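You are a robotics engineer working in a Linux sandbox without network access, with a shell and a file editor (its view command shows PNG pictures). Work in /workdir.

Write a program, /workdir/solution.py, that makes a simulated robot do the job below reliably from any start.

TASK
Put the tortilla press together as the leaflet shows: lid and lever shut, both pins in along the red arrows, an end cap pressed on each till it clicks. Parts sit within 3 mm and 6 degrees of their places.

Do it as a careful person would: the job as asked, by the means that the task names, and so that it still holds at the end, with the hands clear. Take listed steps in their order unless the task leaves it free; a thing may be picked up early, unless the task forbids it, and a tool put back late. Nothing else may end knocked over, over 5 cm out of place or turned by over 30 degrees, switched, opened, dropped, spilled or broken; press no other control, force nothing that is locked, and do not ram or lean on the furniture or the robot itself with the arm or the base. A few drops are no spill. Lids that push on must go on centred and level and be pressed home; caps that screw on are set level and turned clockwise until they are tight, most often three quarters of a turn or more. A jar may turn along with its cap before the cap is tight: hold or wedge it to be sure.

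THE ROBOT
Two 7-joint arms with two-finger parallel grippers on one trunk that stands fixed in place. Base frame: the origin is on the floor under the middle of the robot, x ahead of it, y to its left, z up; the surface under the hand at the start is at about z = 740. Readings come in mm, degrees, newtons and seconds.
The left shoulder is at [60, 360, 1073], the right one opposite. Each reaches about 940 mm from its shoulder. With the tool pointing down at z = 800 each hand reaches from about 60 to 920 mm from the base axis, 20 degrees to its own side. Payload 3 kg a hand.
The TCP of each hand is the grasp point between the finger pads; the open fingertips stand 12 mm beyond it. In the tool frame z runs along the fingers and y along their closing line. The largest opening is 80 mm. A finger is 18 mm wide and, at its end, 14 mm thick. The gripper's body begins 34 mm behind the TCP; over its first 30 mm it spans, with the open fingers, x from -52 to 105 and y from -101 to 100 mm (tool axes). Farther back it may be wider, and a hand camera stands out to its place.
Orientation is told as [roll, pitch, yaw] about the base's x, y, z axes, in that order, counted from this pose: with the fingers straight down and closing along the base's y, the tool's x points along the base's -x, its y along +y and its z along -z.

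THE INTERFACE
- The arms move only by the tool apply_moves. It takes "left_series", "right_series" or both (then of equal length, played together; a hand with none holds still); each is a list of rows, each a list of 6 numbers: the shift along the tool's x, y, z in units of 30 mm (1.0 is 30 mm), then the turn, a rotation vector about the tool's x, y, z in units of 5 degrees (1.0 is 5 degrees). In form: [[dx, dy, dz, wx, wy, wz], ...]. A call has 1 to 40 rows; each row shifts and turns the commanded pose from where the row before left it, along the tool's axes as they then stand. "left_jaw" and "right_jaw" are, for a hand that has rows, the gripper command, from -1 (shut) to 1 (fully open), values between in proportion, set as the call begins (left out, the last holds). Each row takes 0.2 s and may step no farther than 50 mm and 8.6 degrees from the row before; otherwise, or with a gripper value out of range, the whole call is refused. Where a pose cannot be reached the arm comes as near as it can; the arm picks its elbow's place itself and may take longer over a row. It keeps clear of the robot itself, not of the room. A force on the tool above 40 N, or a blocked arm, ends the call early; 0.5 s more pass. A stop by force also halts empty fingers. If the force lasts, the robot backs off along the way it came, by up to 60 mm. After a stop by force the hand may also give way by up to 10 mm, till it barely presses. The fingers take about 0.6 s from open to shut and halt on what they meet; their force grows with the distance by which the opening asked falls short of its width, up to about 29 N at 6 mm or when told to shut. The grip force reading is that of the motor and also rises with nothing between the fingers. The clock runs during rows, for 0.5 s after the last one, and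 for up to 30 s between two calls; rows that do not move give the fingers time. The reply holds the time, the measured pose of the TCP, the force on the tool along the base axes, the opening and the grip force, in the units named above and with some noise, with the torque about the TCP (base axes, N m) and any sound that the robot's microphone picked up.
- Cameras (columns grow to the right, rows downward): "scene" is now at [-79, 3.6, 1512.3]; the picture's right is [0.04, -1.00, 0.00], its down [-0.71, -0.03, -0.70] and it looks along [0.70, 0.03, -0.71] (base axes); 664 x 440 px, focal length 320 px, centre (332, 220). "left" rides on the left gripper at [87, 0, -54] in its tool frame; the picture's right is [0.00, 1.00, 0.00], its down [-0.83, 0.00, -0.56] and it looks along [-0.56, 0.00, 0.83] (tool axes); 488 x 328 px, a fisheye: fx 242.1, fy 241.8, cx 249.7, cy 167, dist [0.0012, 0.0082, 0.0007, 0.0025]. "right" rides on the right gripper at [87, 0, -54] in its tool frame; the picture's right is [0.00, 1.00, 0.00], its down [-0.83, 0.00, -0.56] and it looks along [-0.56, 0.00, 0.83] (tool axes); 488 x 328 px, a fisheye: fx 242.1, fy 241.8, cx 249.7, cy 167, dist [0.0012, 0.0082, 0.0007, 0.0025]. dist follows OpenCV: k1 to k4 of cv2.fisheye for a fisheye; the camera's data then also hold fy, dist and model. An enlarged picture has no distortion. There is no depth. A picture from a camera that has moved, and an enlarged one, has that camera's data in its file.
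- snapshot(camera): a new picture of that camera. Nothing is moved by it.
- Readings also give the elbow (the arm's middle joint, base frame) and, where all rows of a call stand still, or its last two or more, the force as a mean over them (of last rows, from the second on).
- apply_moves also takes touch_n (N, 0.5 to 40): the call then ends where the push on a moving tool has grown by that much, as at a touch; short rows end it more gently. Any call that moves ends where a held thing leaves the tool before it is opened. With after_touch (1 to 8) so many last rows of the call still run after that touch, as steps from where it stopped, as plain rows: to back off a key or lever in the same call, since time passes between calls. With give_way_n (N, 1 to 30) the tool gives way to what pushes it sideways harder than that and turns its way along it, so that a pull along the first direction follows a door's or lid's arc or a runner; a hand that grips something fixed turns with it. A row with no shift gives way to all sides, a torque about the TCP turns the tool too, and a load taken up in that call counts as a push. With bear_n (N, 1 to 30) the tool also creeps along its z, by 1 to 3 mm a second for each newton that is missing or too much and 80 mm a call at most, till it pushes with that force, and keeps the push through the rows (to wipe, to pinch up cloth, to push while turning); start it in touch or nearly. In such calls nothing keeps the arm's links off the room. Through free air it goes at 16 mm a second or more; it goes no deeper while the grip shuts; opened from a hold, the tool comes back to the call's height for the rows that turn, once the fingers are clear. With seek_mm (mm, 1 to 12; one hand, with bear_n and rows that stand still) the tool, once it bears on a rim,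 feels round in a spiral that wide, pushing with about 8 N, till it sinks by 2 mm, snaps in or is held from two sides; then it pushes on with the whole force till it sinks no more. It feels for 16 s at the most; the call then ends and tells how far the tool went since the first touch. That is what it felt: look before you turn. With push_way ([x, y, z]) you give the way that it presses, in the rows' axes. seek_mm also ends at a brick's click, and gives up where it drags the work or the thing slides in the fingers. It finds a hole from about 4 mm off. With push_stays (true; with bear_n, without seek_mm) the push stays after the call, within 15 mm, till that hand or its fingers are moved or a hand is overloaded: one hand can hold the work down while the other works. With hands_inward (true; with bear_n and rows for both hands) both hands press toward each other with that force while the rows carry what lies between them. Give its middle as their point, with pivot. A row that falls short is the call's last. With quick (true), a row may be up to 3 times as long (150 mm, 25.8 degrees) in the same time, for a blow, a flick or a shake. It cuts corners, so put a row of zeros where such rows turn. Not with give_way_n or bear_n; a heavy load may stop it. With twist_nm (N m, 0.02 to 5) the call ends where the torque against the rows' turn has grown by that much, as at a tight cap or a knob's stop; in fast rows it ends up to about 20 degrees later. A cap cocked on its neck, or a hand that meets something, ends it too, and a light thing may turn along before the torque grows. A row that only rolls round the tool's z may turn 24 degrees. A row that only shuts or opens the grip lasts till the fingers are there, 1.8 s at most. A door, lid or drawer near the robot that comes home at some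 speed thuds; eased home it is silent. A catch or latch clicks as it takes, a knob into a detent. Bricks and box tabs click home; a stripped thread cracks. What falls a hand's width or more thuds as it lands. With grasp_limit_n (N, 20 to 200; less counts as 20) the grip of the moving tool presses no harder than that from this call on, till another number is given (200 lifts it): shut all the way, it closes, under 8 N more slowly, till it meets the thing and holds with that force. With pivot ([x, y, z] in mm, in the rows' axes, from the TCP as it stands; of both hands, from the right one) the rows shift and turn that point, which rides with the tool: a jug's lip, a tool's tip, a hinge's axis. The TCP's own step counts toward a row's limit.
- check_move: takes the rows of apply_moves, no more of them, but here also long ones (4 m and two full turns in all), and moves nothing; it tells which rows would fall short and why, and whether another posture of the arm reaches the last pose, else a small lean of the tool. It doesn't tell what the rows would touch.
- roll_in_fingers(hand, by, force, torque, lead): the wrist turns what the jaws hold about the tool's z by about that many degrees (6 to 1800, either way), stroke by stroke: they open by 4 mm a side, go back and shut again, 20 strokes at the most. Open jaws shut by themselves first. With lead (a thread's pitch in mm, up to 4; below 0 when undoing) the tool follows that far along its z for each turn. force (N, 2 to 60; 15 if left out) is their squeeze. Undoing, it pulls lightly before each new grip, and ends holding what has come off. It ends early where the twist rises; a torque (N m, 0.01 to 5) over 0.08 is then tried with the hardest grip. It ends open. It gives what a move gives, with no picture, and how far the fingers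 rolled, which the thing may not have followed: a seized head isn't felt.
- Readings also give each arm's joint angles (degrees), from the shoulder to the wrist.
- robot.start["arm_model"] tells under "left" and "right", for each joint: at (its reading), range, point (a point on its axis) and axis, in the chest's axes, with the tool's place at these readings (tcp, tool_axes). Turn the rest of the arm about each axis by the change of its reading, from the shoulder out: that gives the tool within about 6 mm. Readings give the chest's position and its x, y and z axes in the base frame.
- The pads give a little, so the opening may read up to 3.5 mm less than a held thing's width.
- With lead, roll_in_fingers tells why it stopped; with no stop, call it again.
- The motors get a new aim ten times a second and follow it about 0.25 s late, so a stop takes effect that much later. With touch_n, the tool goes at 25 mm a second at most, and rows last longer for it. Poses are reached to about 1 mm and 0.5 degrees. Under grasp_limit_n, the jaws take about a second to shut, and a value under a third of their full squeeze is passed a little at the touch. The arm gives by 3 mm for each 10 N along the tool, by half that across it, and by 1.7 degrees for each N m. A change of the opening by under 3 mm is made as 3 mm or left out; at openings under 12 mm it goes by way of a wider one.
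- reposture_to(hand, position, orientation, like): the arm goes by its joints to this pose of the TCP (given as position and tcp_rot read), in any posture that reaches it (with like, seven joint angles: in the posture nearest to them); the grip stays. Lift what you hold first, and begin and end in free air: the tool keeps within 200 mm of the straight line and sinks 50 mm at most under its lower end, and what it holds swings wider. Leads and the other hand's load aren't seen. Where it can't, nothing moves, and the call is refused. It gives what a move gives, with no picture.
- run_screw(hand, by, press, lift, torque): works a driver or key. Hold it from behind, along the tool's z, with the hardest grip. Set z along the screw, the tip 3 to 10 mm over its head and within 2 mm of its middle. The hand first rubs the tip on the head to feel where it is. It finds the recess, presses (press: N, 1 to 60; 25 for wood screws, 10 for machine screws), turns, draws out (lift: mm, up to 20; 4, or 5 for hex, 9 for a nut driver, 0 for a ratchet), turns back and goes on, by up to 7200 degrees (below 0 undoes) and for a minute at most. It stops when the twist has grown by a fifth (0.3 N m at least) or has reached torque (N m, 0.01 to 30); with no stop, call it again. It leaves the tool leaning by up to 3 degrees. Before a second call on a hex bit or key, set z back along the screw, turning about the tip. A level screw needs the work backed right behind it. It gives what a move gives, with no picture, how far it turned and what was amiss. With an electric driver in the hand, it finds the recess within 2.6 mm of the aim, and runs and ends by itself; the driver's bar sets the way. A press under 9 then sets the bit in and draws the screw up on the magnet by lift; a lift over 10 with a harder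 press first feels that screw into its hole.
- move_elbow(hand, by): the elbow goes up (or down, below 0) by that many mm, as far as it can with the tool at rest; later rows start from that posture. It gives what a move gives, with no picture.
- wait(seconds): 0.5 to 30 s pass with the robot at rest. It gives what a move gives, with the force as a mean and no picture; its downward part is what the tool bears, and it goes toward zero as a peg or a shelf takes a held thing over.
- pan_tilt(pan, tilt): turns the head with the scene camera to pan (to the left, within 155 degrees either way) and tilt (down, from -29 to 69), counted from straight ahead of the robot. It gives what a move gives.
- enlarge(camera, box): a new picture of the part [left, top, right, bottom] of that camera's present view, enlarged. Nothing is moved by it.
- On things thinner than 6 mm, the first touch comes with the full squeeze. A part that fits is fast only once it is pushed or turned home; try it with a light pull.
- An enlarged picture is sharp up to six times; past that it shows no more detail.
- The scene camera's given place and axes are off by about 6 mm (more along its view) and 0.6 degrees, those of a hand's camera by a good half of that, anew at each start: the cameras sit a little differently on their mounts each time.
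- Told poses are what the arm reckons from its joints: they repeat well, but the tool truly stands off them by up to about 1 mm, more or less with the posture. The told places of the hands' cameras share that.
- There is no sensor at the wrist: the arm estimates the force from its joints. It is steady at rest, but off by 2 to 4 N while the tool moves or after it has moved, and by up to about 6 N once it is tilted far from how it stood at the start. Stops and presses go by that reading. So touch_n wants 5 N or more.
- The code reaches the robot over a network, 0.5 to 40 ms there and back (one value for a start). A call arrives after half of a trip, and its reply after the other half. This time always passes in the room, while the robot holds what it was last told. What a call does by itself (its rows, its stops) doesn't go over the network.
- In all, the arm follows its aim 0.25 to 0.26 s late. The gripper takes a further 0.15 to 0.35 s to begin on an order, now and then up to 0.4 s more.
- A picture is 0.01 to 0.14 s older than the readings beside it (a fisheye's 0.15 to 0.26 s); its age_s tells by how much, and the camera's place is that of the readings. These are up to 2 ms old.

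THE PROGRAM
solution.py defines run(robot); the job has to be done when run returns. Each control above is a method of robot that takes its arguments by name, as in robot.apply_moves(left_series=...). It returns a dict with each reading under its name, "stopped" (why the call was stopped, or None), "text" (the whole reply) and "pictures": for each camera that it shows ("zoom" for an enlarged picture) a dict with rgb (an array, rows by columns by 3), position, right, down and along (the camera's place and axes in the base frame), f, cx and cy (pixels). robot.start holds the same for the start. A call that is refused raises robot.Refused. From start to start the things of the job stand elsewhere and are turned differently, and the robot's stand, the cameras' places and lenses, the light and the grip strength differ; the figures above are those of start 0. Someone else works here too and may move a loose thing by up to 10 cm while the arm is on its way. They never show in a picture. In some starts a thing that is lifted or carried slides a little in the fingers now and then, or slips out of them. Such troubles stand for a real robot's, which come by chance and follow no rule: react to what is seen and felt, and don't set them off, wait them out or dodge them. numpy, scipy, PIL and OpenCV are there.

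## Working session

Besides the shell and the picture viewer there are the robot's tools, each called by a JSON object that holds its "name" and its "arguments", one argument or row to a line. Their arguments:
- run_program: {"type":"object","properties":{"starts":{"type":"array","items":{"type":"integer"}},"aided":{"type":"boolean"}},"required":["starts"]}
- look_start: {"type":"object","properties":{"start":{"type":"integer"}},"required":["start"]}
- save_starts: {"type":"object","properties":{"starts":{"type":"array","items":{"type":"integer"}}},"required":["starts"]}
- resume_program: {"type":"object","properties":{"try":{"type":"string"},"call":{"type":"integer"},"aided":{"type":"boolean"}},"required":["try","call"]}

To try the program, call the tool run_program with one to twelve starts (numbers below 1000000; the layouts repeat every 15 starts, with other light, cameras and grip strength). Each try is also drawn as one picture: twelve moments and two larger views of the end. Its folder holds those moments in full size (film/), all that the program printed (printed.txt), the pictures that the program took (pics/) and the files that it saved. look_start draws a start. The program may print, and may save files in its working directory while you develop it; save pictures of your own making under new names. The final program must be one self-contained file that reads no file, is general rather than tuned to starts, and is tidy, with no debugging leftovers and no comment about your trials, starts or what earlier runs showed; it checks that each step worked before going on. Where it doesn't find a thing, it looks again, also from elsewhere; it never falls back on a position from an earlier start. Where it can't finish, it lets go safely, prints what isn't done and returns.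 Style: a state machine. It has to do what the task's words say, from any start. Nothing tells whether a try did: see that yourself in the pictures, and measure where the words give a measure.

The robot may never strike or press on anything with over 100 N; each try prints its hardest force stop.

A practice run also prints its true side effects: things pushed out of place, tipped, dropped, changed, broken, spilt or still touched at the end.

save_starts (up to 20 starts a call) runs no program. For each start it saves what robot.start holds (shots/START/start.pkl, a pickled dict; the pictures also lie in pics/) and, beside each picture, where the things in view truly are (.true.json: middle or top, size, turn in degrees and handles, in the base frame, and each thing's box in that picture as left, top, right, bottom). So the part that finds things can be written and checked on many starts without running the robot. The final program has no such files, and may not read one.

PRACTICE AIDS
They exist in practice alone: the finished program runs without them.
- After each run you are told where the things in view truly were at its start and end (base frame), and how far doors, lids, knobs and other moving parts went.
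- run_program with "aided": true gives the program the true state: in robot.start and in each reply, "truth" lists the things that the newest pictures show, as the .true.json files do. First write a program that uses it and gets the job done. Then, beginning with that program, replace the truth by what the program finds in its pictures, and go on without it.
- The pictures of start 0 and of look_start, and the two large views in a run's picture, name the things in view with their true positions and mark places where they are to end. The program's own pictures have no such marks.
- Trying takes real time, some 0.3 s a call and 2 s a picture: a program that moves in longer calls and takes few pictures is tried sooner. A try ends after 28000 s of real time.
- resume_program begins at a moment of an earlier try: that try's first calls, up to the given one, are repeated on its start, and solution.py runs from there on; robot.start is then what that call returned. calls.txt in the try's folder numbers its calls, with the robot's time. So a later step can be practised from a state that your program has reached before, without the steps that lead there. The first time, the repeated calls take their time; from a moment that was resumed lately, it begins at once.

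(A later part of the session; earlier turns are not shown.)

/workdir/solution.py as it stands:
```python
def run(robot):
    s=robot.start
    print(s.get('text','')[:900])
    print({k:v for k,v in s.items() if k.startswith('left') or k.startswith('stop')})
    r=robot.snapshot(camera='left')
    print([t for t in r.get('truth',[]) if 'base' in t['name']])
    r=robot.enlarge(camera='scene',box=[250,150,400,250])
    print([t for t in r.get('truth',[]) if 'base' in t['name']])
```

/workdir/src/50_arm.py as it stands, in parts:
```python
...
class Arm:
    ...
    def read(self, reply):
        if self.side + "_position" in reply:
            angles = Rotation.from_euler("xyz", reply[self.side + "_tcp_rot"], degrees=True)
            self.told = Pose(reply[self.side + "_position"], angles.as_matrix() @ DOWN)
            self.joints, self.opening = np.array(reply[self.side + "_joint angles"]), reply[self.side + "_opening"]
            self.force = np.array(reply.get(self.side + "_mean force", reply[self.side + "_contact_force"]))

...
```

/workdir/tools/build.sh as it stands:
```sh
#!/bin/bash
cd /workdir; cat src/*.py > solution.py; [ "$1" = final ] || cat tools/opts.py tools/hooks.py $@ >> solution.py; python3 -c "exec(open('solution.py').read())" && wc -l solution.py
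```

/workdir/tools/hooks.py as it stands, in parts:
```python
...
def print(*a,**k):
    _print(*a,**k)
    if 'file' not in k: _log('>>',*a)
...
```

```bash
cd /workdir && cat tools/opts.py && tools/build.sh final && wc -l solution.py && python3 -c "import ast;ast.parse(open('solution.py').read());print('ok')" && head -80 solution.py && grep -n -i "truth\|open(\|pickle\|debug\|imwrite" solution.py
```

```text
RESTORE=None; DROPS=[]; SEED=0; STUCK=0; FAULTS=0
2182 solution.py
2182 solution.py
ok
"""Puts the tortilla press together in the leaflet's order: lid, pin, end cap, then lever, pin, end cap.

Things are found by fitting models of their outlines to the pictures. The base is slid to where both hands reach
its hinges; each part is then taken, lined up by the hand's camera, fitted by touch, and looked at in its seat.
The state machine is the class Job. Lengths are in mm, angles in degrees and forces in newtons.
"""
import contextlib
import copy
import functools
import heapq
import itertools
import math

import cv2
import numpy as np
from scipy.spatial import ConvexHull
from scipy.spatial.transform import Rotation

# ---------------------------------------------------------------- geometry

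EX, EY, EZ = np.eye(3)
DOWN = np.diag([-1.0, 1.0, -1.0])       # tool axes with the fingers straight down


def unit(v):
    v = np.asarray(v, float)
    return v / np.maximum(np.linalg.norm(v, axis=-1, keepdims=True), 1e-12)


def norm(v):
    return float(np.linalg.norm(v))


def wrap(angle):
    return (angle + 180.0) % 360.0 - 180.0


def turn(vector):
    """Rotation matrix of a rotation vector in degrees."""
    return cv2.Rodrigues(np.radians(np.asarray(vector, float)))[0]


def turn_vector(R):
    return np.degrees(Rotation.from_matrix(R).as_rotvec())


def rx(angle):
    return turn(EX * angle)


def ry(angle):
    return turn(EY * angle)


def rz(angle):
    return turn(EZ * angle)


def angle_between(a, b):
    return math.degrees(math.acos(np.clip(unit(a) @ unit(b), -1, 1)))


def heading(v):
    return math.degrees(math.atan2(v[1], v[0]))


class Pose:
    """A rigid transform; `a @ b` chains two, `a(points)` maps points."""

    def __init__(self, p=(0, 0, 0), R=None):
        self.p = np.array(p, float)
        self.R = np.eye(3) if R is None else np.array(R, float)

    def __matmul__(self, other):
        return Pose(self.R @ other.p + self.p, self.R @ other.R)

    def __call__(self, points):
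        return np.asarray(points, float) @ self.R.T + self.p

    @property
```

{"name": "run_program", "arguments": {
  "starts": [222,223,224,225,226,227,228,229,230,231,232,233]
}}

```text
start 222: the program ran to its end; ended at 923 s after 565 calls; force stops 0; side effects: none; picture: runs/050_start222/film.png
truly, at the start (base frame, mm): press base middle [699.0, 27.0, 776.0], turned 136.0 degrees; press lid middle [826.0, 324.0, 753.0], turned 122.0 degrees; press lever middle [919.0, -179.0, 756.0], turned 20.0 degrees; hinge pin middle [711.0, -190.0, 770.0], turned 1.0 degrees; hinge pin middle [781.0, -188.0, 770.0], turned 1.0 degrees; end cap middle [631.0, 292.0, 769.0], turned 176.0 degrees; end cap middle [627.0, 232.0, 769.0], turned 176.0 degrees; cap rest middle [629.0, 262.0, 751.0], turned -94.0 degrees; pin rest middle [746.0, -192.0, 755.0], turned -89.0 degrees; lever rest middle [800.0, -311.0, 751.0], turned -92.0 degrees
truly, at the end (base frame, mm): press base middle [663.0, 76.0, 776.0], turned -111.0 degrees; press lid middle [678.0, 71.0, 781.0], turned -112.0 degrees; press lever middle [664.0, 75.0, 808.0], turned -112.0 degrees; hinge pin middle [755.0, 39.0, 782.0], turned -22.0 degrees; hinge pin middle [571.0, 113.0, 800.0], turned 159.0 degrees; end cap middle [584.0, 143.0, 800.0], turned 158.0 degrees; end cap middle [768.0, 70.0, 782.0], turned 159.0 degrees; cap rest middle [629.0, 262.0, 751.0], turned -93.0 degrees; blue salsa cup middle [369.0, 820.0, 763.0], turned 90.0 degrees
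Setback: the lever had to be laid down elsewhere first.
The lid lies 0.8 mm and the lever 0.8 mm off the middle.
The press is put together.

start 223: the program ran to its end; ended at 1026 s after 643 calls; force stops 0; side effects: none; picture: runs/050_start223/film.png
truly, at the start (base frame, mm): press base middle [756.0, 116.0, 776.0], turned 91.0 degrees; press lid middle [792.0, 332.0, 753.0], turned -120.0 degrees; press lever middle [746.0, -267.0, 762.0], turned 58.0 degrees; hinge pin middle [724.0, -33.0, 770.0], turned -25.0 degrees; hinge pin middle [787.0, -63.0, 770.0], turned -25.0 degrees; end cap middle [589.0, 347.0, 769.0], turned -161.0 degrees; end cap middle [609.0, 290.0, 769.0], turned -161.0 degrees; lever rest middle [716.0, -220.0, 751.0], turned -63.0 degrees; pin rest middle [754.0, -50.0, 755.0], turned -115.0 degrees; cap rest middle [600.0, 319.0, 751.0], turned -71.0 degrees
truly, at the end (base frame, mm): press base middle [630.0, 135.0, 776.0], turned -120.0 degrees; press lid middle [643.0, 127.0, 781.0], turned -120.0 degrees; press lever middle [631.0, 134.0, 808.0], turned -120.0 degrees; hinge pin middle [716.0, 86.0, 782.0], turned -30.0 degrees; hinge pin middle [544.0, 185.0, 800.0], turned -30.0 degrees; end cap middle [560.0, 213.0, 800.0], turned 150.0 degrees; end cap middle [732.0, 115.0, 782.0], turned 150.0 degrees; cap rest middle [600.0, 319.0, 751.0], turned -71.0 degrees; yellow tin middle [650.0, -730.0, 749.0], turned -84.0 degrees
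Setback: the lid is not where it was seen.
Setback: the lid had to be laid down elsewhere first.
Setback: the lever slipped out of the right hand.
The lid lies 0.2 mm and the lever 0.7 mm off the middle.
The press is put together.

start 224: the program ran to its end; ended at 850 s after 536 calls; force stops 0; side effects: none; picture: runs/050_start224/film.png
truly, at the start (base frame, mm): press base middle [777.0, 219.0, 776.0], turned -67.0 degrees; press lid middle [786.0, 519.0, 753.0], turned 163.0 degrees; press lever middle [728.0, -235.0, 762.0], turned -152.0 degrees; hinge pin middle [720.0, 36.0, 770.0], turned -2.0 degrees; hinge pin middle [790.0, 34.0, 770.0], turned -2.0 degrees; end cap middle [583.0, 310.0, 769.0], turned 165.0 degrees; end cap middle [567.0, 252.0, 769.0], turned 165.0 degrees; cap rest middle [576.0, 281.0, 751.0], turned -105.0 degrees; lever rest middle [803.0, -174.0, 751.0], turned -70.0 degrees; pin rest middle [754.0, 33.0, 755.0], turned -92.0 degrees
truly, at the end (base frame, mm): press base middle [666.0, 150.0, 776.0], turned -89.0 degrees; press lid middle [681.0, 151.0, 781.0], turned -89.0 degrees; press lever middle [667.0, 151.0, 808.0], turned -89.0 degrees; hinge pin middle [765.0, 153.0, 782.0], turned -179.0 degrees; hinge pin middle [567.0, 149.0, 800.0], turned 1.0 degrees; end cap middle [566.0, 182.0, 800.0], turned 2.0 degrees; end cap middle [764.0, 186.0, 782.0], turned -179.0 degrees; cap rest middle [574.0, 281.0, 751.0], turned -105.0 degrees; yellow tin middle [650.0, -730.0, 749.0], turned -84.0 degrees
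Setback: the lid is not where it was seen.
The lid lies 0.1 mm and the lever 0.6 mm off the middle.
The press is put together.

start 225: the program ran to its end; ended at 872 s after 557 calls; force stops 0; side effects: none; picture: runs/050_start225/film.png
truly, at the start (base frame, mm): press base middle [773.0, 83.0, 776.0], turned -74.0 degrees; press lid middle [771.0, 356.0, 753.0], turned -139.0 degrees; press lever middle [582.0, -324.0, 756.0], turned -156.0 degrees; hinge pin middle [781.0, -113.0, 770.0], turned 17.0 degrees; hinge pin middle [847.0, -92.0, 770.0], turned 17.0 degrees; end cap middle [574.0, 327.0, 769.0], turned 169.0 degrees; end cap middle [563.0, 269.0, 769.0], turned 169.0 degrees; cap rest middle [569.0, 298.0, 751.0], turned -101.0 degrees; lever rest middle [667.0, -282.0, 751.0], turned -123.0 degrees; pin rest middle [814.0, -105.0, 755.0], turned -73.0 degrees
truly, at the end (base frame, mm): press base middle [665.0, 98.0, 776.0], turned -109.0 degrees; press lid middle [680.0, 92.0, 781.0], turned -109.0 degrees; press lever middle [667.0, 98.0, 808.0], turned -109.0 degrees; hinge pin middle [759.0, 66.0, 782.0], turned -19.0 degrees; hinge pin middle [572.0, 130.0, 800.0], turned -19.0 degrees; end cap middle [583.0, 161.0, 800.0], turned 161.0 degrees; end cap middle [770.0, 97.0, 782.0], turned 161.0 degrees; cap rest middle [569.0, 298.0, 751.0], turned -101.0 degrees; lever rest middle [667.0, -282.0, 751.0], turned -123.0 degrees
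Setback: the base is not where it was seen.
Setback: the base had to be moved again.
Setback: the lid had to be laid down elsewhere first.
The lid lies 0.3 mm and the lever 0.7 mm off the middle.
The press is put together.

start 226: the program ran to its end; ended at 905 s after 568 calls; force stops 0; side effects: none; picture: runs/050_start226/film.png
truly, at the start (base frame, mm): press base middle [695.0, 23.0, 776.0], turned 93.0 degrees; press lid middle [830.0, 322.0, 753.0], turned 38.0 degrees; press lever middle [839.0, -282.0, 762.0], turned 115.0 degrees; hinge pin middle [739.0, -151.0, 770.0], turned -3.0 degrees; hinge pin middle [809.0, -155.0, 770.0], turned -3.0 degrees; end cap middle [649.0, 369.0, 769.0], turned 159.0 degrees; end cap middle [627.0, 313.0, 769.0], turned 159.0 degrees; lever rest middle [742.0, -270.0, 751.0], turned -98.0 degrees; cap rest middle [639.0, 340.0, 751.0], turned -111.0 degrees; pin rest middle [774.0, -155.0, 755.0], turned -93.0 degrees
truly, at the end (base frame, mm): press base middle [666.0, 41.0, 776.0], turned -109.0 degrees; press lid middle [681.0, 35.0, 781.0], turned -109.0 degrees; press lever middle [668.0, 41.0, 808.0], turned -109.0 degrees; hinge pin middle [760.0, 8.0, 782.0], turned -19.0 degrees; hinge pin middle [573.0, 73.0, 800.0], turned -19.0 degrees; end cap middle [584.0, 105.0, 800.0], turned 161.0 degrees; end cap middle [771.0, 40.0, 782.0], turned 161.0 degrees; cap rest middle [639.0, 340.0, 751.0], turned -111.0 degrees
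Setback: the lid is not where it was seen.
Setback: the lever had to be laid down elsewhere first.
The lid lies 0.2 mm and the lever 0.7 mm off the middle.
The press is put together.

start 227: the program ran to its end; ended at 914 s after 588 calls; force stops 0; side effects: none; picture: runs/050_start227/film.png
truly, at the start (base frame, mm): press base middle [727.0, 147.0, 776.0], turned 0.0 degrees; press lid middle [764.0, 426.0, 753.0], turned 88.0 degrees; press lever middle [678.0, -259.0, 760.0], turned 104.0 degrees; hinge pin middle [610.0, -33.0, 770.0], turned -2.0 degrees; hinge pin middle [680.0, -35.0, 770.0], turned -2.0 degrees; end cap middle [596.0, 389.0, 769.0], turned 164.0 degrees; end cap middle [579.0, 332.0, 769.0], turned 164.0 degrees; cap rest middle [588.0, 360.0, 751.0], turned -106.0 degrees; pin rest middle [644.0, -36.0, 755.0], turned -92.0 degrees; lever rest middle [663.0, -199.0, 751.0], turned -109.0 degrees
truly, at the end (base frame, mm): press base middle [662.0, 116.0, 776.0], turned -99.0 degrees; press lid middle [678.0, 114.0, 781.0], turned -99.0 degrees; press lever middle [664.0, 116.0, 808.0], turned -99.0 degrees; hinge pin middle [565.0, 132.0, 800.0], turned -9.0 degrees; hinge pin middle [760.0, 101.0, 782.0], turned -9.0 degrees; end cap middle [570.0, 165.0, 800.0], turned 171.0 degrees; end cap middle [765.0, 134.0, 782.0], turned 171.0 degrees; cap rest middle [588.0, 360.0, 751.0], turned -106.0 degrees; yellow tin middle [650.0, -730.0, 749.0], turned -84.0 degrees
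Setback: the pin could not be lined up.
The lid lies 0.2 mm and the lever 0.0 mm off the middle.
The press is put together.

start 228: the program ran to its end; ended at 849 s after 537 calls; force stops 0; side effects: none; picture: runs/050_start228/film.png
truly, at the start (base frame, mm): press base middle [784.0, 144.0, 776.0], turned -97.0 degrees; press lid middle [809.0, 424.0, 753.0], turned 158.0 degrees; press lever middle [801.0, -328.0, 755.0], turned -37.0 degrees; hinge pin middle [720.0, -69.0, 770.0], turned 2.0 degrees; hinge pin middle [790.0, -66.0, 770.0], turned 2.0 degrees; end cap middle [570.0, 332.0, 769.0], turned 173.0 degrees; end cap middle [562.0, 272.0, 769.0], turned 173.0 degrees; cap rest middle [567.0, 302.0, 751.0], turned -97.0 degrees; pin rest middle [754.0, -70.0, 755.0], turned -88.0 degrees; lever rest middle [830.0, -312.0, 751.0], turned -113.0 degrees
truly, at the end (base frame, mm): press base middle [629.0, 135.0, 776.0], turned -109.0 degrees; press lid middle [643.0, 131.0, 781.0], turned -109.0 degrees; press lever middle [630.0, 135.0, 808.0], turned -109.0 degrees; hinge pin middle [722.0, 103.0, 782.0], turned -19.0 degrees; hinge pin middle [535.0, 168.0, 800.0], turned -19.0 degrees; end cap middle [546.0, 200.0, 800.0], turned -19.0 degrees; end cap middle [733.0, 134.0, 782.0], turned 161.0 degrees; cap rest middle [565.0, 302.0, 751.0], turned -96.0 degrees
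The lid lies 0.9 mm and the lever 0.2 mm off the middle.
The press is put together.

start 229: the program ran to its end; ended at 793 s after 507 calls; force stops 0; side effects: none; picture: runs/050_start229/film.png
truly, at the start (base frame, mm): press base middle [741.0, 70.0, 776.0], turned -94.0 degrees; press lid middle [734.0, 292.0, 753.0], turned -175.0 degrees; press lever middle [654.0, -312.0, 756.0], turned -117.0 degrees; hinge pin middle [701.0, -109.0, 770.0], turned -17.0 degrees; hinge pin middle [768.0, -129.0, 770.0], turned -17.0 degrees; end cap middle [569.0, 359.0, 769.0], turned -173.0 degrees; end cap middle [577.0, 299.0, 769.0], turned -173.0 degrees; cap rest middle [574.0, 329.0, 751.0], turned -82.0 degrees; lever rest middle [710.0, -238.0, 751.0], turned -87.0 degrees; pin rest middle [733.0, -121.0, 755.0], turned -107.0 degrees
truly, at the end (base frame, mm): press base middle [664.0, 79.0, 776.0], turned -110.0 degrees; press lid middle [678.0, 74.0, 781.0], turned -109.0 degrees; press lever middle [665.0, 80.0, 808.0], turned -109.0 degrees; hinge pin middle [757.0, 46.0, 782.0], turned -20.0 degrees; hinge pin middle [571.0, 113.0, 800.0], turned -20.0 degrees; end cap middle [582.0, 144.0, 800.0], turned 160.0 degrees; end cap middle [768.0, 77.0, 782.0], turned 160.0 degrees; cap rest middle [573.0, 329.0, 751.0], turned -82.0 degrees
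The lid lies 0.1 mm and the lever 0.7 mm off the middle.
The press is put together.

start 230: the program ran to its end; ended at 806 s after 513 calls; force stops 0; side effects: none; picture: runs/050_start230/film.png
truly, at the start (base frame, mm): press base middle [697.0, 46.0, 776.0], turned 86.0 degrees; press lid middle [787.0, 282.0, 753.0], turned 50.0 degrees; press lever middle [830.0, -179.0, 758.0], turned 9.0 degrees; hinge pin middle [653.0, -137.0, 770.0], turned 19.0 degrees; hinge pin middle [720.0, -114.0, 770.0], turned 19.0 degrees; end cap middle [580.0, 318.0, 769.0], turned -179.0 degrees; end cap middle [582.0, 258.0, 769.0], turned -179.0 degrees; cap rest middle [582.0, 288.0, 751.0], turned -89.0 degrees; pin rest middle [687.0, -128.0, 755.0], turned -71.0 degrees; lever rest middle [757.0, -310.0, 751.0], turned -72.0 degrees
truly, at the end (base frame, mm): press base middle [665.0, 59.0, 776.0], turned -100.0 degrees; press lid middle [681.0, 57.0, 781.0], turned -100.0 degrees; press lever middle [667.0, 60.0, 808.0], turned -100.0 degrees; hinge pin middle [568.0, 77.0, 800.0], turned -10.0 degrees; hinge pin middle [763.0, 42.0, 782.0], turned -10.0 degrees; end cap middle [574.0, 110.0, 800.0], turned 170.0 degrees; end cap middle [769.0, 75.0, 782.0], turned 170.0 degrees; cap rest middle [581.0, 288.0, 751.0], turned -88.0 degrees
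The lid lies 0.1 mm and the lever 0.1 mm off the middle.
The press is put together.

start 231: the program ran to its end; ended at 789 s after 521 calls; force stops 0; side effects: none; picture: runs/050_start231/film.png
truly, at the start (base frame, mm): press base middle [808.0, 80.0, 776.0], turned -44.0 degrees; press lid middle [881.0, 397.0, 753.0], turned 71.0 degrees; press lever middle [795.0, -361.0, 756.0], turned -55.0 degrees; hinge pin middle [740.0, -129.0, 770.0], turned 6.0 degrees; hinge pin middle [810.0, -122.0, 770.0], turned 6.0 degrees; end cap middle [685.0, 374.0, 769.0], turned 163.0 degrees; end cap middle [668.0, 317.0, 769.0], turned 163.0 degrees; cap rest middle [677.0, 346.0, 751.0], turned -107.0 degrees
truly, at the end (base frame, mm): press base middle [721.0, 61.0, 776.0], turned -100.0 degrees; press lid middle [736.0, 59.0, 781.0], turned -99.0 degrees; press lever middle [722.0, 62.0, 808.0], turned -100.0 degrees; hinge pin middle [818.0, 45.0, 782.0], turned 170.0 degrees; hinge pin middle [623.0, 78.0, 800.0], turned -10.0 degrees; end cap middle [629.0, 111.0, 800.0], turned 170.0 degrees; end cap middle [824.0, 77.0, 782.0], turned -9.0 degrees; cap rest middle [676.0, 346.0, 751.0], turned -107.0 degrees
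The lid lies 0.0 mm and the lever 0.1 mm off the middle.
The press is put together.

start 232: the program ran to its end; ended at 808 s after 525 calls; force stops 0; side effects: none; picture: runs/050_start232/film.png
truly, at the start (base frame, mm): press base middle [691.0, 65.0, 776.0], turned 90.0 degrees; press lid middle [787.0, 381.0, 753.0], turned -63.0 degrees; press lever middle [570.0, -357.0, 756.0], turned 26.0 degrees; hinge pin middle [660.0, -152.0, 770.0], turned 27.0 degrees; hinge pin middle [722.0, -119.0, 770.0], turned 27.0 degrees; end cap middle [610.0, 379.0, 769.0], turned 178.0 degrees; end cap middle [608.0, 319.0, 769.0], turned 178.0 degrees; cap rest middle [610.0, 349.0, 751.0], turned -92.0 degrees; lever rest middle [661.0, -312.0, 751.0], turned -112.0 degrees; pin rest middle [691.0, -138.0, 755.0], turned -62.0 degrees
truly, at the end (base frame, mm): press base middle [629.0, 114.0, 776.0], turned -100.0 degrees; press lid middle [645.0, 112.0, 781.0], turned -99.0 degrees; press lever middle [631.0, 114.0, 808.0], turned -100.0 degrees; hinge pin middle [532.0, 131.0, 800.0], turned -10.0 degrees; hinge pin middle [727.0, 98.0, 782.0], turned -10.0 degrees; end cap middle [537.0, 164.0, 800.0], turned 170.0 degrees; end cap middle [732.0, 130.0, 782.0], turned 170.0 degrees; cap rest middle [610.0, 349.0, 751.0], turned -92.0 degrees; lever rest middle [661.0, -312.0, 751.0], turned -112.0 degrees
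The lid lies 0.0 mm and the lever 0.2 mm off the middle.
The press is put together.

start 233: the program ran to its end; ended at 846 s after 539 calls; force stops 0; side effects: none; picture: runs/050_start233/film.png
truly, at the start (base frame, mm): press base middle [708.0, 105.0, 776.0], turned -88.0 degrees; press lid middle [817.0, 413.0, 753.0], turned 65.0 degrees; press lever middle [824.0, -191.0, 756.0], turned 172.0 degrees; hinge pin middle [675.0, -180.0, 770.0], turned 32.0 degrees; hinge pin middle [734.0, -142.0, 770.0], turned 32.0 degrees; end cap middle [612.0, 296.0, 769.0], turned -175.0 degrees; end cap middle [617.0, 237.0, 769.0], turned -175.0 degrees; lever rest middle [733.0, -305.0, 751.0], turned -102.0 degrees; pin rest middle [705.0, -163.0, 755.0], turned -58.0 degrees; cap rest middle [615.0, 267.0, 751.0], turned -85.0 degrees
truly, at the end (base frame, mm): press base middle [645.0, 98.0, 776.0], turned -100.0 degrees; press lid middle [661.0, 95.0, 781.0], turned -100.0 degrees; press lever middle [647.0, 98.0, 808.0], turned -100.0 degrees; hinge pin middle [548.0, 115.0, 800.0], turned -10.0 degrees; hinge pin middle [743.0, 81.0, 782.0], turned -10.0 degrees; end cap middle [554.0, 148.0, 800.0], turned 170.0 degrees; end cap middle [749.0, 114.0, 782.0], turned 170.0 degrees; cap rest middle [615.0, 267.0, 751.0], turned -85.0 degrees; lever rest middle [733.0, -305.0, 751.0], turned -102.0 degrees
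Setback: the lever had to be laid down elsewhere first.
The lid lies 0.2 mm and the lever 0.5 mm off the middle.
The press is put together.
```

```bash
cd /workdir && cp solution.py data/final_050.py && ls runs/050_start223 && cat runs/050_start223/printed.txt | head -20; cat > /tmp/chk.py <<'EOF'
import numpy as np
D={
222:((663,76,776,-111),(678,71,781,-112),(664,75,808,-112),[(755,39,782,-22),(571,113,800,159)],[(768,70,782,159),(584,143,800,158)]),
223:((630,135,776,-120),(643,127,781,-120),(631,134,808,-120),[(716,86,782,-30),(544,185,800,-30)],[(732,115,782,150),(560,213,800,150)]),
224:((666,150,776,-89),(681,151,781,-89),(667,151,808,-89),[(765,153,782,-179),(567,149,800,1)],[(764,186,782,-179),(566,182,800,2)]),
225:((665,98,776,-109),(680,92,781,-109),(667,98,808,-109),[(759,66,782,-19),(572,130,800,-19)],[(770,97,782,161),(583,161,800,161)]),
226:((666,41,776,-109),(681,35,781,-109),(668,41,808,-109),[(760,8,782,-19),(573,73,800,-19)],[(771,40,782,161),(584,105,800,161)]),
227:((662,116,776,-99),(678,114,781,-99),(664,116,808,-99),[(760,101,782,-9),(565,132,800,-9)],[(765,134,782,171),(570,165,800,171)]),
228:((629,135,776,-109),(643,131,781,-109),(630,135,808,-109),[(722,103,782,-19),(535,168,800,-19)],[(733,134,782,161),(546,200,800,-19)]),
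229:((664,79,776,-110),(678,74,781,-109),(665,80,808,-109),[(757,46,782,-20),(571,113,800,-20)],[(768,77,782,160),(582,144,800,160)]),
230:((665,59,776,-100),(681,57,781,-100),(667,60,808,-100),[(763,42,782,-10),(568,77,800,-10)],[(769,75,782,170),(574,110,800,170)]),
231:((721,61,776,-100),(736,59,781,-99),(722,62,808,-100),[(818,45,782,170),(623,78,800,-10)],[(824,77,782,-9),(629,111,800,170)]),
232:((629,114,776,-100),(645,112,781,-99),(631,114,808,-100),[(727,98,782,-10),(532,131,800,-10)],[(732,130,782,170),(537,164,800,170)]),
233:((645,98,776,-100),(661,95,781,-100),(647,98,808,-100),[(743,81,782,-10),(548,115,800,-10)],[(749,114,782,170),(554,148,800,170)]),
}
for k,(b,l,v,p,c) in D.items():
    a=np.radians(b[3]);R=np.array([[np.cos(a),np.sin(a)],[-np.sin(a),np.cos(a)]])
    f=lambda t,m=360,o=0:'(%6.1f %6.1f %3d %2d)'%(*(R@(np.array(t[:2])-b[:2])),t[2]-b[2],(t[3]-b[3]-o+m/2)%m-m/2)
    print(k,f(l),f(v),*[f(t,180,90) for t in p+c])
EOF
python3 /tmp/chk.py
```

```text
calls.txt
film
film.png
pics
printed.txt
solution.py
Setback: the lid is not where it was seen.
Setback: the lid had to be laid down elsewhere first.
Setback: the lever slipped out of the right hand.
The lid lies 0.2 mm and the lever 0.7 mm off the middle.
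The press is put together.
222 (  -0.7   15.8   5 -1) (   0.6    1.3  32 -1) (   1.6   99.1   6 -1) (  -1.6  -99.1  24  0) ( -32.0  100.2   6  0) ( -34.2  -97.8  24 -1)
223 (   0.4   15.3   5  0) (   0.4    1.4  32  0) (  -0.6   99.0   6  0) (  -0.3  -99.5  24  0) ( -33.7   98.3   6  0) ( -32.5  -99.6  24  0)
224 (  -0.7   15.0   5  0) (  -1.0    1.0  32  0) (  -1.3   99.0   6  0) (  -0.7  -99.0  24  0) ( -34.3   98.6   6  0) ( -33.7  -99.4  24  1)
225 (   0.8   16.1   5  0) (  -0.7    1.9  32  0) (  -0.3   99.3   6  0) (   0.0  -98.4  24  0) ( -33.2   99.6   6  0) ( -32.9  -98.0  24  0)
226 (   0.8   16.1   5  0) (  -0.7    1.9  32  0) (   0.6   99.6   6  0) (   0.0  -98.4  24  0) ( -33.2   99.6   6  0) ( -33.8  -98.4  24  0)
227 (  -0.5   16.1   5  0) (  -0.3    2.0  32  0) (  -0.5   99.1   6  0) (  -0.6  -98.3  24  0) ( -33.9   98.9   6  0) ( -34.0  -98.5  24  0)
228 (  -0.8   14.5   5  0) (  -0.3    0.9  32  0) (  -0.0   98.4   6  0) (  -0.6  -99.6  24  0) ( -32.9   98.7   6  0) ( -34.4  -99.6  24  0)
229 (  -0.1   14.9   5  1) (  -1.3    0.6  32  1) (  -0.8   98.7   6  0) (  -0.1  -99.0  24  0) ( -33.7   98.4   6  0) ( -33.0  -99.3  24  0)
230 (  -0.8   16.1   5  0) (  -1.3    1.8  32  0) (  -0.3   99.5   6  0) (  -0.9  -98.7  24  0) ( -33.8   99.6   6  0) ( -34.4  -98.5  24  0)
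231 (  -0.6   15.1   5  1) (  -1.2    0.8  32  0) (  -1.1   98.3   6  0) (   0.3  -99.5  24  0) ( -33.6   98.7   6  1) ( -33.3  -99.3  24  0)
232 (  -0.8   16.1   5  1) (  -0.3    2.0  32  0) (  -1.3   99.3   6  0) (   0.1  -98.5  24  0) ( -33.6   98.7   6  0) ( -33.3  -99.3  24  0)
233 (   0.2   16.3   5  0) (  -0.3    2.0  32  0) (  -0.3   99.5   6  0) (   0.1  -98.5  24  0) ( -33.8   99.6   6  0) ( -33.4  -98.3  24  0)
```

View /workdir/runs/050_start223/film.png

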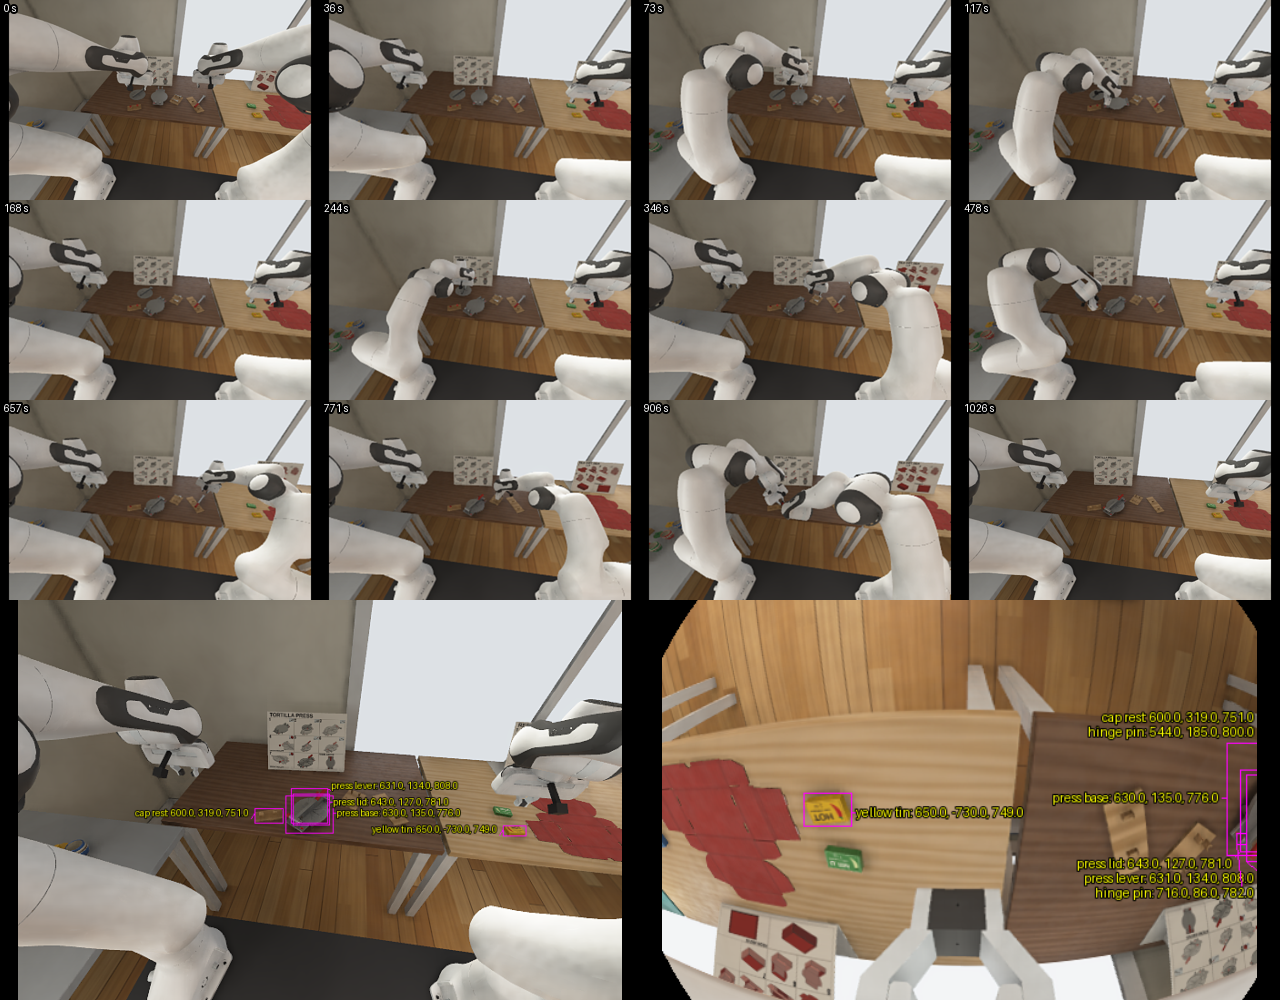

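```bash
cd /workdir && head -5 runs/050_start223/calls.txt | cut -c1-300; for s in $(seq 222 233); do echo -n "$s clicks: "; grep -c -i "click" runs/050_start$s/calls.txt | tr '\n' ' '; echo -n " thuds: "; grep -c -i "thud" runs/050_start$s/calls.txt | tr '\n' ' '; echo -n " left tool: "; grep -c -i "left the\|slip" runs/050_start$s/calls.txt; done; grep -n -i "left the\|slip\|thud" runs/050_start223/calls.txt | cut -c1-300; grep -n "could not be lined up" -B40 -A12 solution.py | sed -n 1,140p
```

```text
1 2.9 s apply_moves
2 6.1 s apply_moves
3 7.1 s wait
4 7.1 s snapshot
5 7.1 s enlarge
222 clicks: 0  thuds: 0  left tool: 0
223 clicks: 0  thuds: 0  left tool: 0
224 clicks: 0  thuds: 0  left tool: 0
225 clicks: 0  thuds: 0  left tool: 0
226 clicks: 0  thuds: 0  left tool: 0
227 clicks: 0  thuds: 0  left tool: 0
228 clicks: 0  thuds: 0  left tool: 0
229 clicks: 0  thuds: 0  left tool: 0
230 clicks: 0  thuds: 0  left tool: 0
231 clicks: 0  thuds: 0  left tool: 0
232 clicks: 0  thuds: 0  left tool: 0
233 clicks: 0  thuds: 0  left tool: 0
1684-                return
1685-        raise Trouble(f"the {thing.name} has shifted in the hand")
1686-
1687-    def see_ears(self, arm, view, hole):
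1688-        """Corrects the place of the base by the ears of one hinge, as they show in a close view."""
1689-        world, base = self.world, self.world.base
1690-        held = [(arm.load.thing.shape, arm.pose @ arm.load.place)] if arm.load else []
1691-        guess = Guess(BASE, base.pose, (1, 1, 0.5, 0.01, 0.01, 0.01), expected=self.anchor, focus=(hole, 38))
1692-        fit([view], [guess], world.bodies(base) + world.seated() + held, reaches=(4, 2.5, 1.5, 1))
1693-        if guess.shown > 40:
1694-            if guess.support < 0.4 or guess.pose.gap(self.anchor)[0] > 4.5:
1695-                raise Trouble("the base is not where it was seen")
1696-            base.pose = guess.pose
1697-
1698-    def look_at_work(self, arm, step):
1699-        """Sees the hinge and the part in the hand in one picture."""
1700-        base = self.world.base
1701-        if step.small:
1702-            hole = base.pose(step.hole + 24 * unit(step.out))
1703-            view = arm.look((hole + arm.pose.p) / 2, norm(hole - arm.pose.p) / 2 + 35)
1704-        else:
1705-            view = arm.look(arm.pose([35, 0, 25]), 120)
1706-        if arm.load:
1707-            self.see_load(arm, view)
1708-        self.see_ears(arm, view, step.hole)
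1709-
1710-    def line_up(self, arm, step, where):
1711-        """Brings the part in the hand to a pose in the base's axes, till the camera shows it there."""
1712-        near = False
1713-        for _ in range(6):
1714-            goal = self.world.base.pose @ where @ arm.load.place.inv
1715-            if arm.pose.gap(goal)[0] > 5 and arm.feel(goal):
1716-                raise Trouble(f"the {arm.load.thing.name} has met something")
1717-            arm.settle(goal)
1718-            if near:
1719-                arm.load.lined_up = goal
1720-                return
1721-            self.look_at_work(arm, step)
1722-            distance, angle = (arm.pose @ arm.load.place).gap(self.world.base.pose @ where)
1723-            near = distance < 1.3 and angle < 2.5
1724:        raise Trouble(f"the {arm.load.thing.name} could not be lined up")
1725-
1726-    def bring(self, seating, step):
1727-        """Carries the part in the hand to above the way into its seat, and looks."""
1728-        arm = seating.arm
1729-        arm.travel(self.world.base.pose @ seating.seat.shifted(1.2 * step.out + 35 * EZ) @ arm.load.place.inv)
1730-        self.look_at_work(arm, step)
1731-
1732-    def short_of(self, arm, step):
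1733-        """How far the part in the hand still is from its seat, along the way in."""
1734-        return (self.world.base.pose.inv((arm.pose @ arm.load.place).p) - step.seat.p) @ unit(step.out)
1735-
1736-    def view_press(self, step):
```

```bash
cd /workdir && sed -n '/^class Job/,$p' solution.py
```

```text
class Job(Skills):
    """Each state is a method that returns the next state, or None at the end."""

    def __init__(self, robot):
        super().__init__(robot)
        self.calibrated = self.corrected = False
        self.checked = False        # whether the present hinge has been looked at since anything happened to it
        self.searched = False       # whether the hands have searched the table since the last survey
        self.placed_for = None      # the step for which the base was last slid into place
        self.part = self.seating = None
        self.presses, self.clicked = 0, False
        self.setbacks = self.stuck = 0      # in all, and since the last step was done

    @property
    def step(self):
        return STEPS[self.world.done]

    def run(self):
        state = self.survey
        while state and self.setbacks <= MOST_SETBACKS:
            try:
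                state = state()
            except Exception as trouble:        # whatever has gone wrong, the hands must not stay in the work
                state = self.setback(trouble, self.recover)
        self.finish()
        left = [step.name for step in STEPS[self.world.done:]]
        print("Not done: " + ", ".join(left) + "." if left else "The press is put together.")

    def setback(self, reason, state):
        print(f"Setback: {reason}.")
        self.setbacks += 1
        self.stuck += 1
        return state

    def holder(self, thing):
        return next((arm for arm in self.arms.values() if arm.load and arm.load.thing is thing), None)

    def missing(self):
        return [thing for thing in (self.world.base, *self.world.loose) if thing.pose is None and not self.holder(thing)]

    def unaccounted(self):
        """A part for the present step that is near its seat or has not been found, if there is one."""
        seat = self.world.base.pose @ self.step.seat
        near = [part for part in self.world.parts(self.step.kind) if norm(part.middle - seat(part.shape.middle)) < 60]
        return next(iter(near + [part for part in self.missing() if part.kind is self.step.kind]), None)

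    def survey(self):
        """Finds all things with the scene camera."""
        world = self.world
        for arm in self.arms.values():
            arm.retire()
        view = self.rig.overview()
        if self.calibrated and not self.corrected:
            self.correct_scene_camera(view)
            self.corrected = True
        if not world.find(world.table, [view], world.haunts(world.table)) and world.table.pose is None:
            raise Trouble("the table was not found")
        things = [thing for thing in world.things if not self.holder(thing)]
        for thing in things:
            thing.pose = None
        for thing in things:
            world.find(thing, [view], world.haunts(thing), doubts=self.doubts if thing in world.loose else ())
        self.checked = self.searched = False
        return self.calibrate if world.base.pose else self.look_around

    def look_around(self):
        """Searches the table with the hands' cameras for what the scene camera did not find."""
        world = self.world
        for y, x in itertools.product((90, 270, 450, -90, -270, -450), (90, 270)):
            point = np.array([world.table.pose.p[0] + x, world.table.pose.p[1] + y, TABLE_Z])
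            arm = self.arm_near(point)
            if self.missing():
                self.make_way(arm)
                view = self.sight(arm, point, 330, 200)
                for thing in self.missing():
                    world.find(thing, [view], [(lies, [(point, 100)]) for lies, _ in world.haunts(thing)])
        self.searched = True
        if world.base.pose is None:
            raise Trouble("the base was not found")
        return self.calibrate

    def calibrate(self):
        if self.calibrated:
            return self.resume
        for arm in self.arms.values():
            self.calibrate_camera(arm)
        self.calibrated = True
        return self.survey

    def resume(self):
        """Goes on after a survey, with the part in the hand if there is one."""
        world = self.world
        arm = next((arm for arm in self.arms.values() if arm.load), None)
        self.locate(arm.other if arm else self.arm_near(world.base.middle), world.base)
        if arm is None:
            return self.plan
        arm.load.tries += 1
        if arm.load.tries > 1 or self.planner.hinge_cost(world.base.pose, world.done, 2) == math.inf:
            return self.put_aside
        return self.carry_on

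    def carry_on(self):
        """Leads to the state that fits the part in the hand, if that can be done with the present grip."""
        arm = self.holder(self.part)
        self.seating = self.planner.present_seatings(self.part).get((arm, arm.load.grip))
        if self.seating is None:
            return self.put_aside
        self.make_way(arm)
        return {PIN_KIND: self.insert_pin, CAP_KIND: self.put_cap}.get(self.step.kind, self.set_down)

    def put_aside(self):
        """Lays the part in the hand on the table, to take it anew."""
        arm = self.holder(self.part)
        self.lay(arm, self.planner.free_place(arm))
        return self.setback(f"the {self.part.name} has to be taken anew", self.plan)

    def plan(self):
        """Chooses what comes next."""
        world, planner = self.world, self.planner
        if not world.loose:
            return self.centre
        if not self.checked and (world.done % 3 or self.unaccounted()):
            return self.check
        if self.step.small and self.stuck > 3:
            return self.uncover
        if self.missing() and not self.searched:
            return self.look_around
        cost = planner.hinge_cost(world.base.pose, world.done, 2)
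        awkward = cost > 25 or planner.blocks(world.base.pose)
        if cost == math.inf or (awkward and world.done % 3 == 0 and self.placed_for != world.done):
            return self.move_base
        parts = world.parts(self.step.kind)
        if not parts:
            raise Trouble(f"no {self.step.kind.name} was found")
        self.part = next((part for part in parts if planner.fetching(part)), parts[0])
        return self.fetch

    def move_base(self):
        """Slides the base to where both hands can work on the present hinge."""
        sliding = self.planner.sliding()
        again, self.placed_for = self.placed_for == self.world.done, self.world.done
        if sliding is None and again:
            raise Trouble("there is no place for the base where the hands can work")
        if sliding is None:
            return self.plan
        self.slide(*sliding)
        self.checked = False
        return self.setback("the base had to be moved again", self.plan) if again else self.plan

    def uncover(self):
        """Slides the base well away, as a small part that can't be found or taken may lie under it or close by."""
        self.stuck, self.doubts = 0, []
        sliding = next(filter(None, map(self.planner.sliding, (120, 80, 40))), None)
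        if sliding is None:
            return self.plan
        self.slide(*sliding)
        return self.survey

    def fetch(self):
        """Takes the part so that it can be fitted, or else leads to a state that makes this possible."""
        world, part, step = self.world, self.part, self.step
        picking = self.planner.fetching(part)
        arm = picking.arm if picking else self.arm_near(part.middle)
        if not step.small:
            self.locate(arm, world.base)
        (self.locate_cap if step.kind is CAP_KIND else self.locate)(arm, part)
        picking = self.planner.fetching(part)
        if picking is None:
            overturned = step.kind is LEVER_KIND and part.pose.R[2, 2] < 0.7
            return self.hand_over if overturned and self.planner.handover(part) else self.ferry
        self.take(picking)
        self.lift(picking.arm)
        return self.carry_on

    def hand_over(self):
        """Turns a lever that lies on its side upright, by passing it from one hand to the other."""
        picking, pose, grip = self.planner.handover(self.part)
        giver, taker, lever = picking.arm, picking.arm.other, self.part
        self.take(picking)
        self.lift(giver)
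        giver.travel(pose @ giver.load.place.inv)
        giver.settle(pose @ giver.load.place.inv)
        self.views = [giver.look(giver.pose.p, 120)]
        self.see_load(giver, self.views[0])
        lever.pose = giver.pose @ giver.load.place
        taker.jaws(44)
        taker.travel(backed(lever.pose @ grip.pose, 110))
        for back in (45, 0):
            self.views.append(taker.look(lever.middle, 120))
            self.refit(lever)
            if taker.feel(backed(lever.pose @ grip.pose, back)):
                raise Trouble("the hands could not pass the lever")
        taker.settle(lever.pose @ grip.pose)
        self.grip(taker, lever, taker.pose.inv @ lever.pose, grip)
        giver.load = None
        giver.jaws(44)
        giver.move(backed(giver.pose, 110), 10)
        giver.move(giver.pose.shifted(120 * giver.sign * EY))
        return self.carry_on

    def ferry(self):
        """Lays a part that is out of reach, or lies awkwardly, where it can be fetched."""
        ferrying = self.planner.ferrying(self.part)
        if ferrying is None:
            raise Trouble(f"the {self.part.name} is out of reach")
        picking, pose = ferrying
        self.take(picking)
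        self.lift(picking.arm)
        self.lay(picking.arm, pose)
        return self.setback(f"the {self.part.name} had to be laid down elsewhere first", self.plan)

    def set_down(self):
        """Lowers the lid or the lever, with its knuckle between the ears."""
        step, seating, arm = self.step, self.seating, self.seating.arm
        self.bring(seating, step)
        for aside in (0, 0, 1.2, -1.2):
            seat = seating.seat.shifted(aside * EX)
            self.line_up(arm, step, seat.shifted(step.out))
            arm.feel(self.world.base.pose @ seat.shifted(-2 * EZ) @ arm.load.place.inv)
            if self.short_of(arm, step) < 5:
                self.let_go(arm)
                self.back_off(arm)
                return self.check
            arm.move(self.world.base.pose @ seat.shifted(step.out) @ arm.load.place.inv, 5)
        raise Trouble(f"the {step.name} does not go between the ears")

    def insert_pin(self):
        """Slides the pin in along the red arrow, as far as the fingers can hold it."""
        step, seating, arm = self.step, self.seating, self.seating.arm
        way = unit(step.out)
        self.bring(seating, step)
        for rise in (0, 0, 1.5, -1.5):
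            seat = seating.seat.shifted(rise * EZ)
            self.line_up(arm, step, seat.shifted(step.out))
            for short in (42, seating.short):
                arm.feel(self.world.base.pose @ seat.shifted(short * way) @ arm.load.place.inv, 7)
                self.look_at_work(arm, step)
                if self.short_of(arm, step) > short + 4:
                    break
            else:
                self.let_go(arm, 28)
                self.back_off(arm)
                return self.push_pin
            arm.shift(self.world.base.pose.R @ way * (norm(step.out) - self.short_of(arm, step)), 4)
        raise Trouble("the pin does not go in")

    def push_pin(self):
        """Pushes the pin home with the fingertips, a little farther after each setback."""
        world, step = self.world, self.step
        out = step.offsets(world.base.pose.inv @ self.part.pose)[0]
        self.make_way(self.arms[step.sides[0]])
        arm = self.set_fingertips(world.done, BACKING, out, world.bodies(world.base, self.part), min(2 * self.stuck, 6))
        self.part.pose = world.base.pose @ step.seat
        self.withdraw(arm, step)
        return self.check

    def put_cap(self):
        """Slides the cap onto the pin and presses it till it clicks, while the other hand backs the pin's head."""
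        world, step, seating, arm = self.world, self.step, self.seating, self.seating.arm
        self.bring(seating, step)
        self.set_fingertips(world.done - 1, BACKING, 4, world.bodies(world.base))
        for rise in (0, 2.5, -2.5):
            seat = seating.seat.shifted(rise * EZ)
            self.line_up(arm, step, seat.shifted(step.out))
            arm.feel(world.base.pose @ seat @ arm.load.place.inv, 10)
            if self.short_of(arm, step) < 6:
                break
            arm.shift(world.base.pose.R @ unit(step.out) * (norm(step.out) - self.short_of(arm, step)), 4)
        else:
            raise Trouble("the cap does not go onto the pin")
        self.presses, self.clicked = 1, self.press_together(21)
        self.let_go(arm, 26)
        self.withdraw(arm.other, STEPS[world.done - 1])
        self.withdraw(arm, step)
        return self.check

    def press_cap(self):
        """Presses a cap that is on its pin, but has not clicked, with the fingertips."""
        world, step = self.world, self.step
        others = world.bodies(world.base, self.part)
        self.arms[step.sides[0]].retire()
        backer = self.set_fingertips(world.done - 1, BACKING, 12, others)
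        presser = self.set_fingertips(world.done, PRESSING, 12, others)
        self.presses, self.clicked = self.presses + 1, self.press_together(30) or self.clicked
        self.withdraw(backer, STEPS[world.done - 1])
        self.withdraw(presser, step)
        return self.check

    def check(self):
        """Looks whether the present part is in its seat, or else the one before it still is, and leads on accordingly."""
        world, reached = self.world, self.world.done
        views = self.view_press(self.step)
        self.checked = True
        self.part = self.unaccounted()
        while self.part is None or not self.find_seated(self.step, self.part, views):
            if self.part:
                self.setback(f"the {self.step.name} is not in its seat", None)
            if world.done % 3 == 0:
                return self.plan
            self.part = world.count_out()
        step = self.step
        out, aside, angle = step.offsets(world.base.pose.inv @ self.part.pose)
        fault = f"the {step.name} is {out:.1f} mm out, {aside:.1f} mm aside and {angle:.1f} degrees off"
        if step.kind is PIN_KIND and out > 2.5:
            return self.setback(fault, self.push_pin)
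        if step.kind is CAP_KIND and (out > 2 or not (self.clicked or self.presses > 2)):
            return self.setback(fault if self.clicked else "the cap has not clicked", self.press_cap)
        if not step.small and (out > 2.5 or aside > 2.5 or angle > 4.5):
            return self.setback(fault, self.plan)
        world.count_in(self.part)
        self.presses, self.clicked = 0, False
        if world.done > reached:
            self.stuck, self.doubts, self.planner.blocked = 0, [], []
        return self.plan

    def centre(self):
        """Centres lid and lever, which have play on their pins, by shutting the fingers on both."""
        world, aim = self.world, 0.0
        for attempt in range(4):
            poses = self.fit_press(self.view_press(None))
            askew = [(world.base.pose.inv @ pose @ step.seat.inv)(55 * EZ)[0]
                     for step, pose in zip(STEPS, poses) if not step.small]
            aim -= np.mean(askew) if attempt else 0
            picking = next(self.planner.pickings(world.base, centring_grips(aim)), None)
            if max(np.abs(askew)) < 1.4 or attempt == 3 or picking is None:
                break
            self.take(picking)
            self.let_go(picking.arm)
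            self.back_off(picking.arm)
        print("The lid lies {:.1f} mm and the lever {:.1f} mm off the middle.".format(*np.abs(askew)))
        return None

    def recover(self):
        """Gets the hands clear without dropping anything, then starts over from a survey."""
        for arm in self.arms.values():
            self.get_clear(arm)
        return self.survey

    def finish(self):
        """Lays down what the hands still hold, and takes them away."""
        def empty(arm):
            if arm.load:
                self.lay(arm, self.planner.free_place(arm))

        for action, arm in itertools.product((self.get_clear, empty, Arm.retire), self.arms.values()):
            try:
                action(arm)
            except Exception as trouble:        # the other hand is still to be taken away
                print(f"Setback: {trouble}.")


def run(robot):
    Job(robot).run()
```

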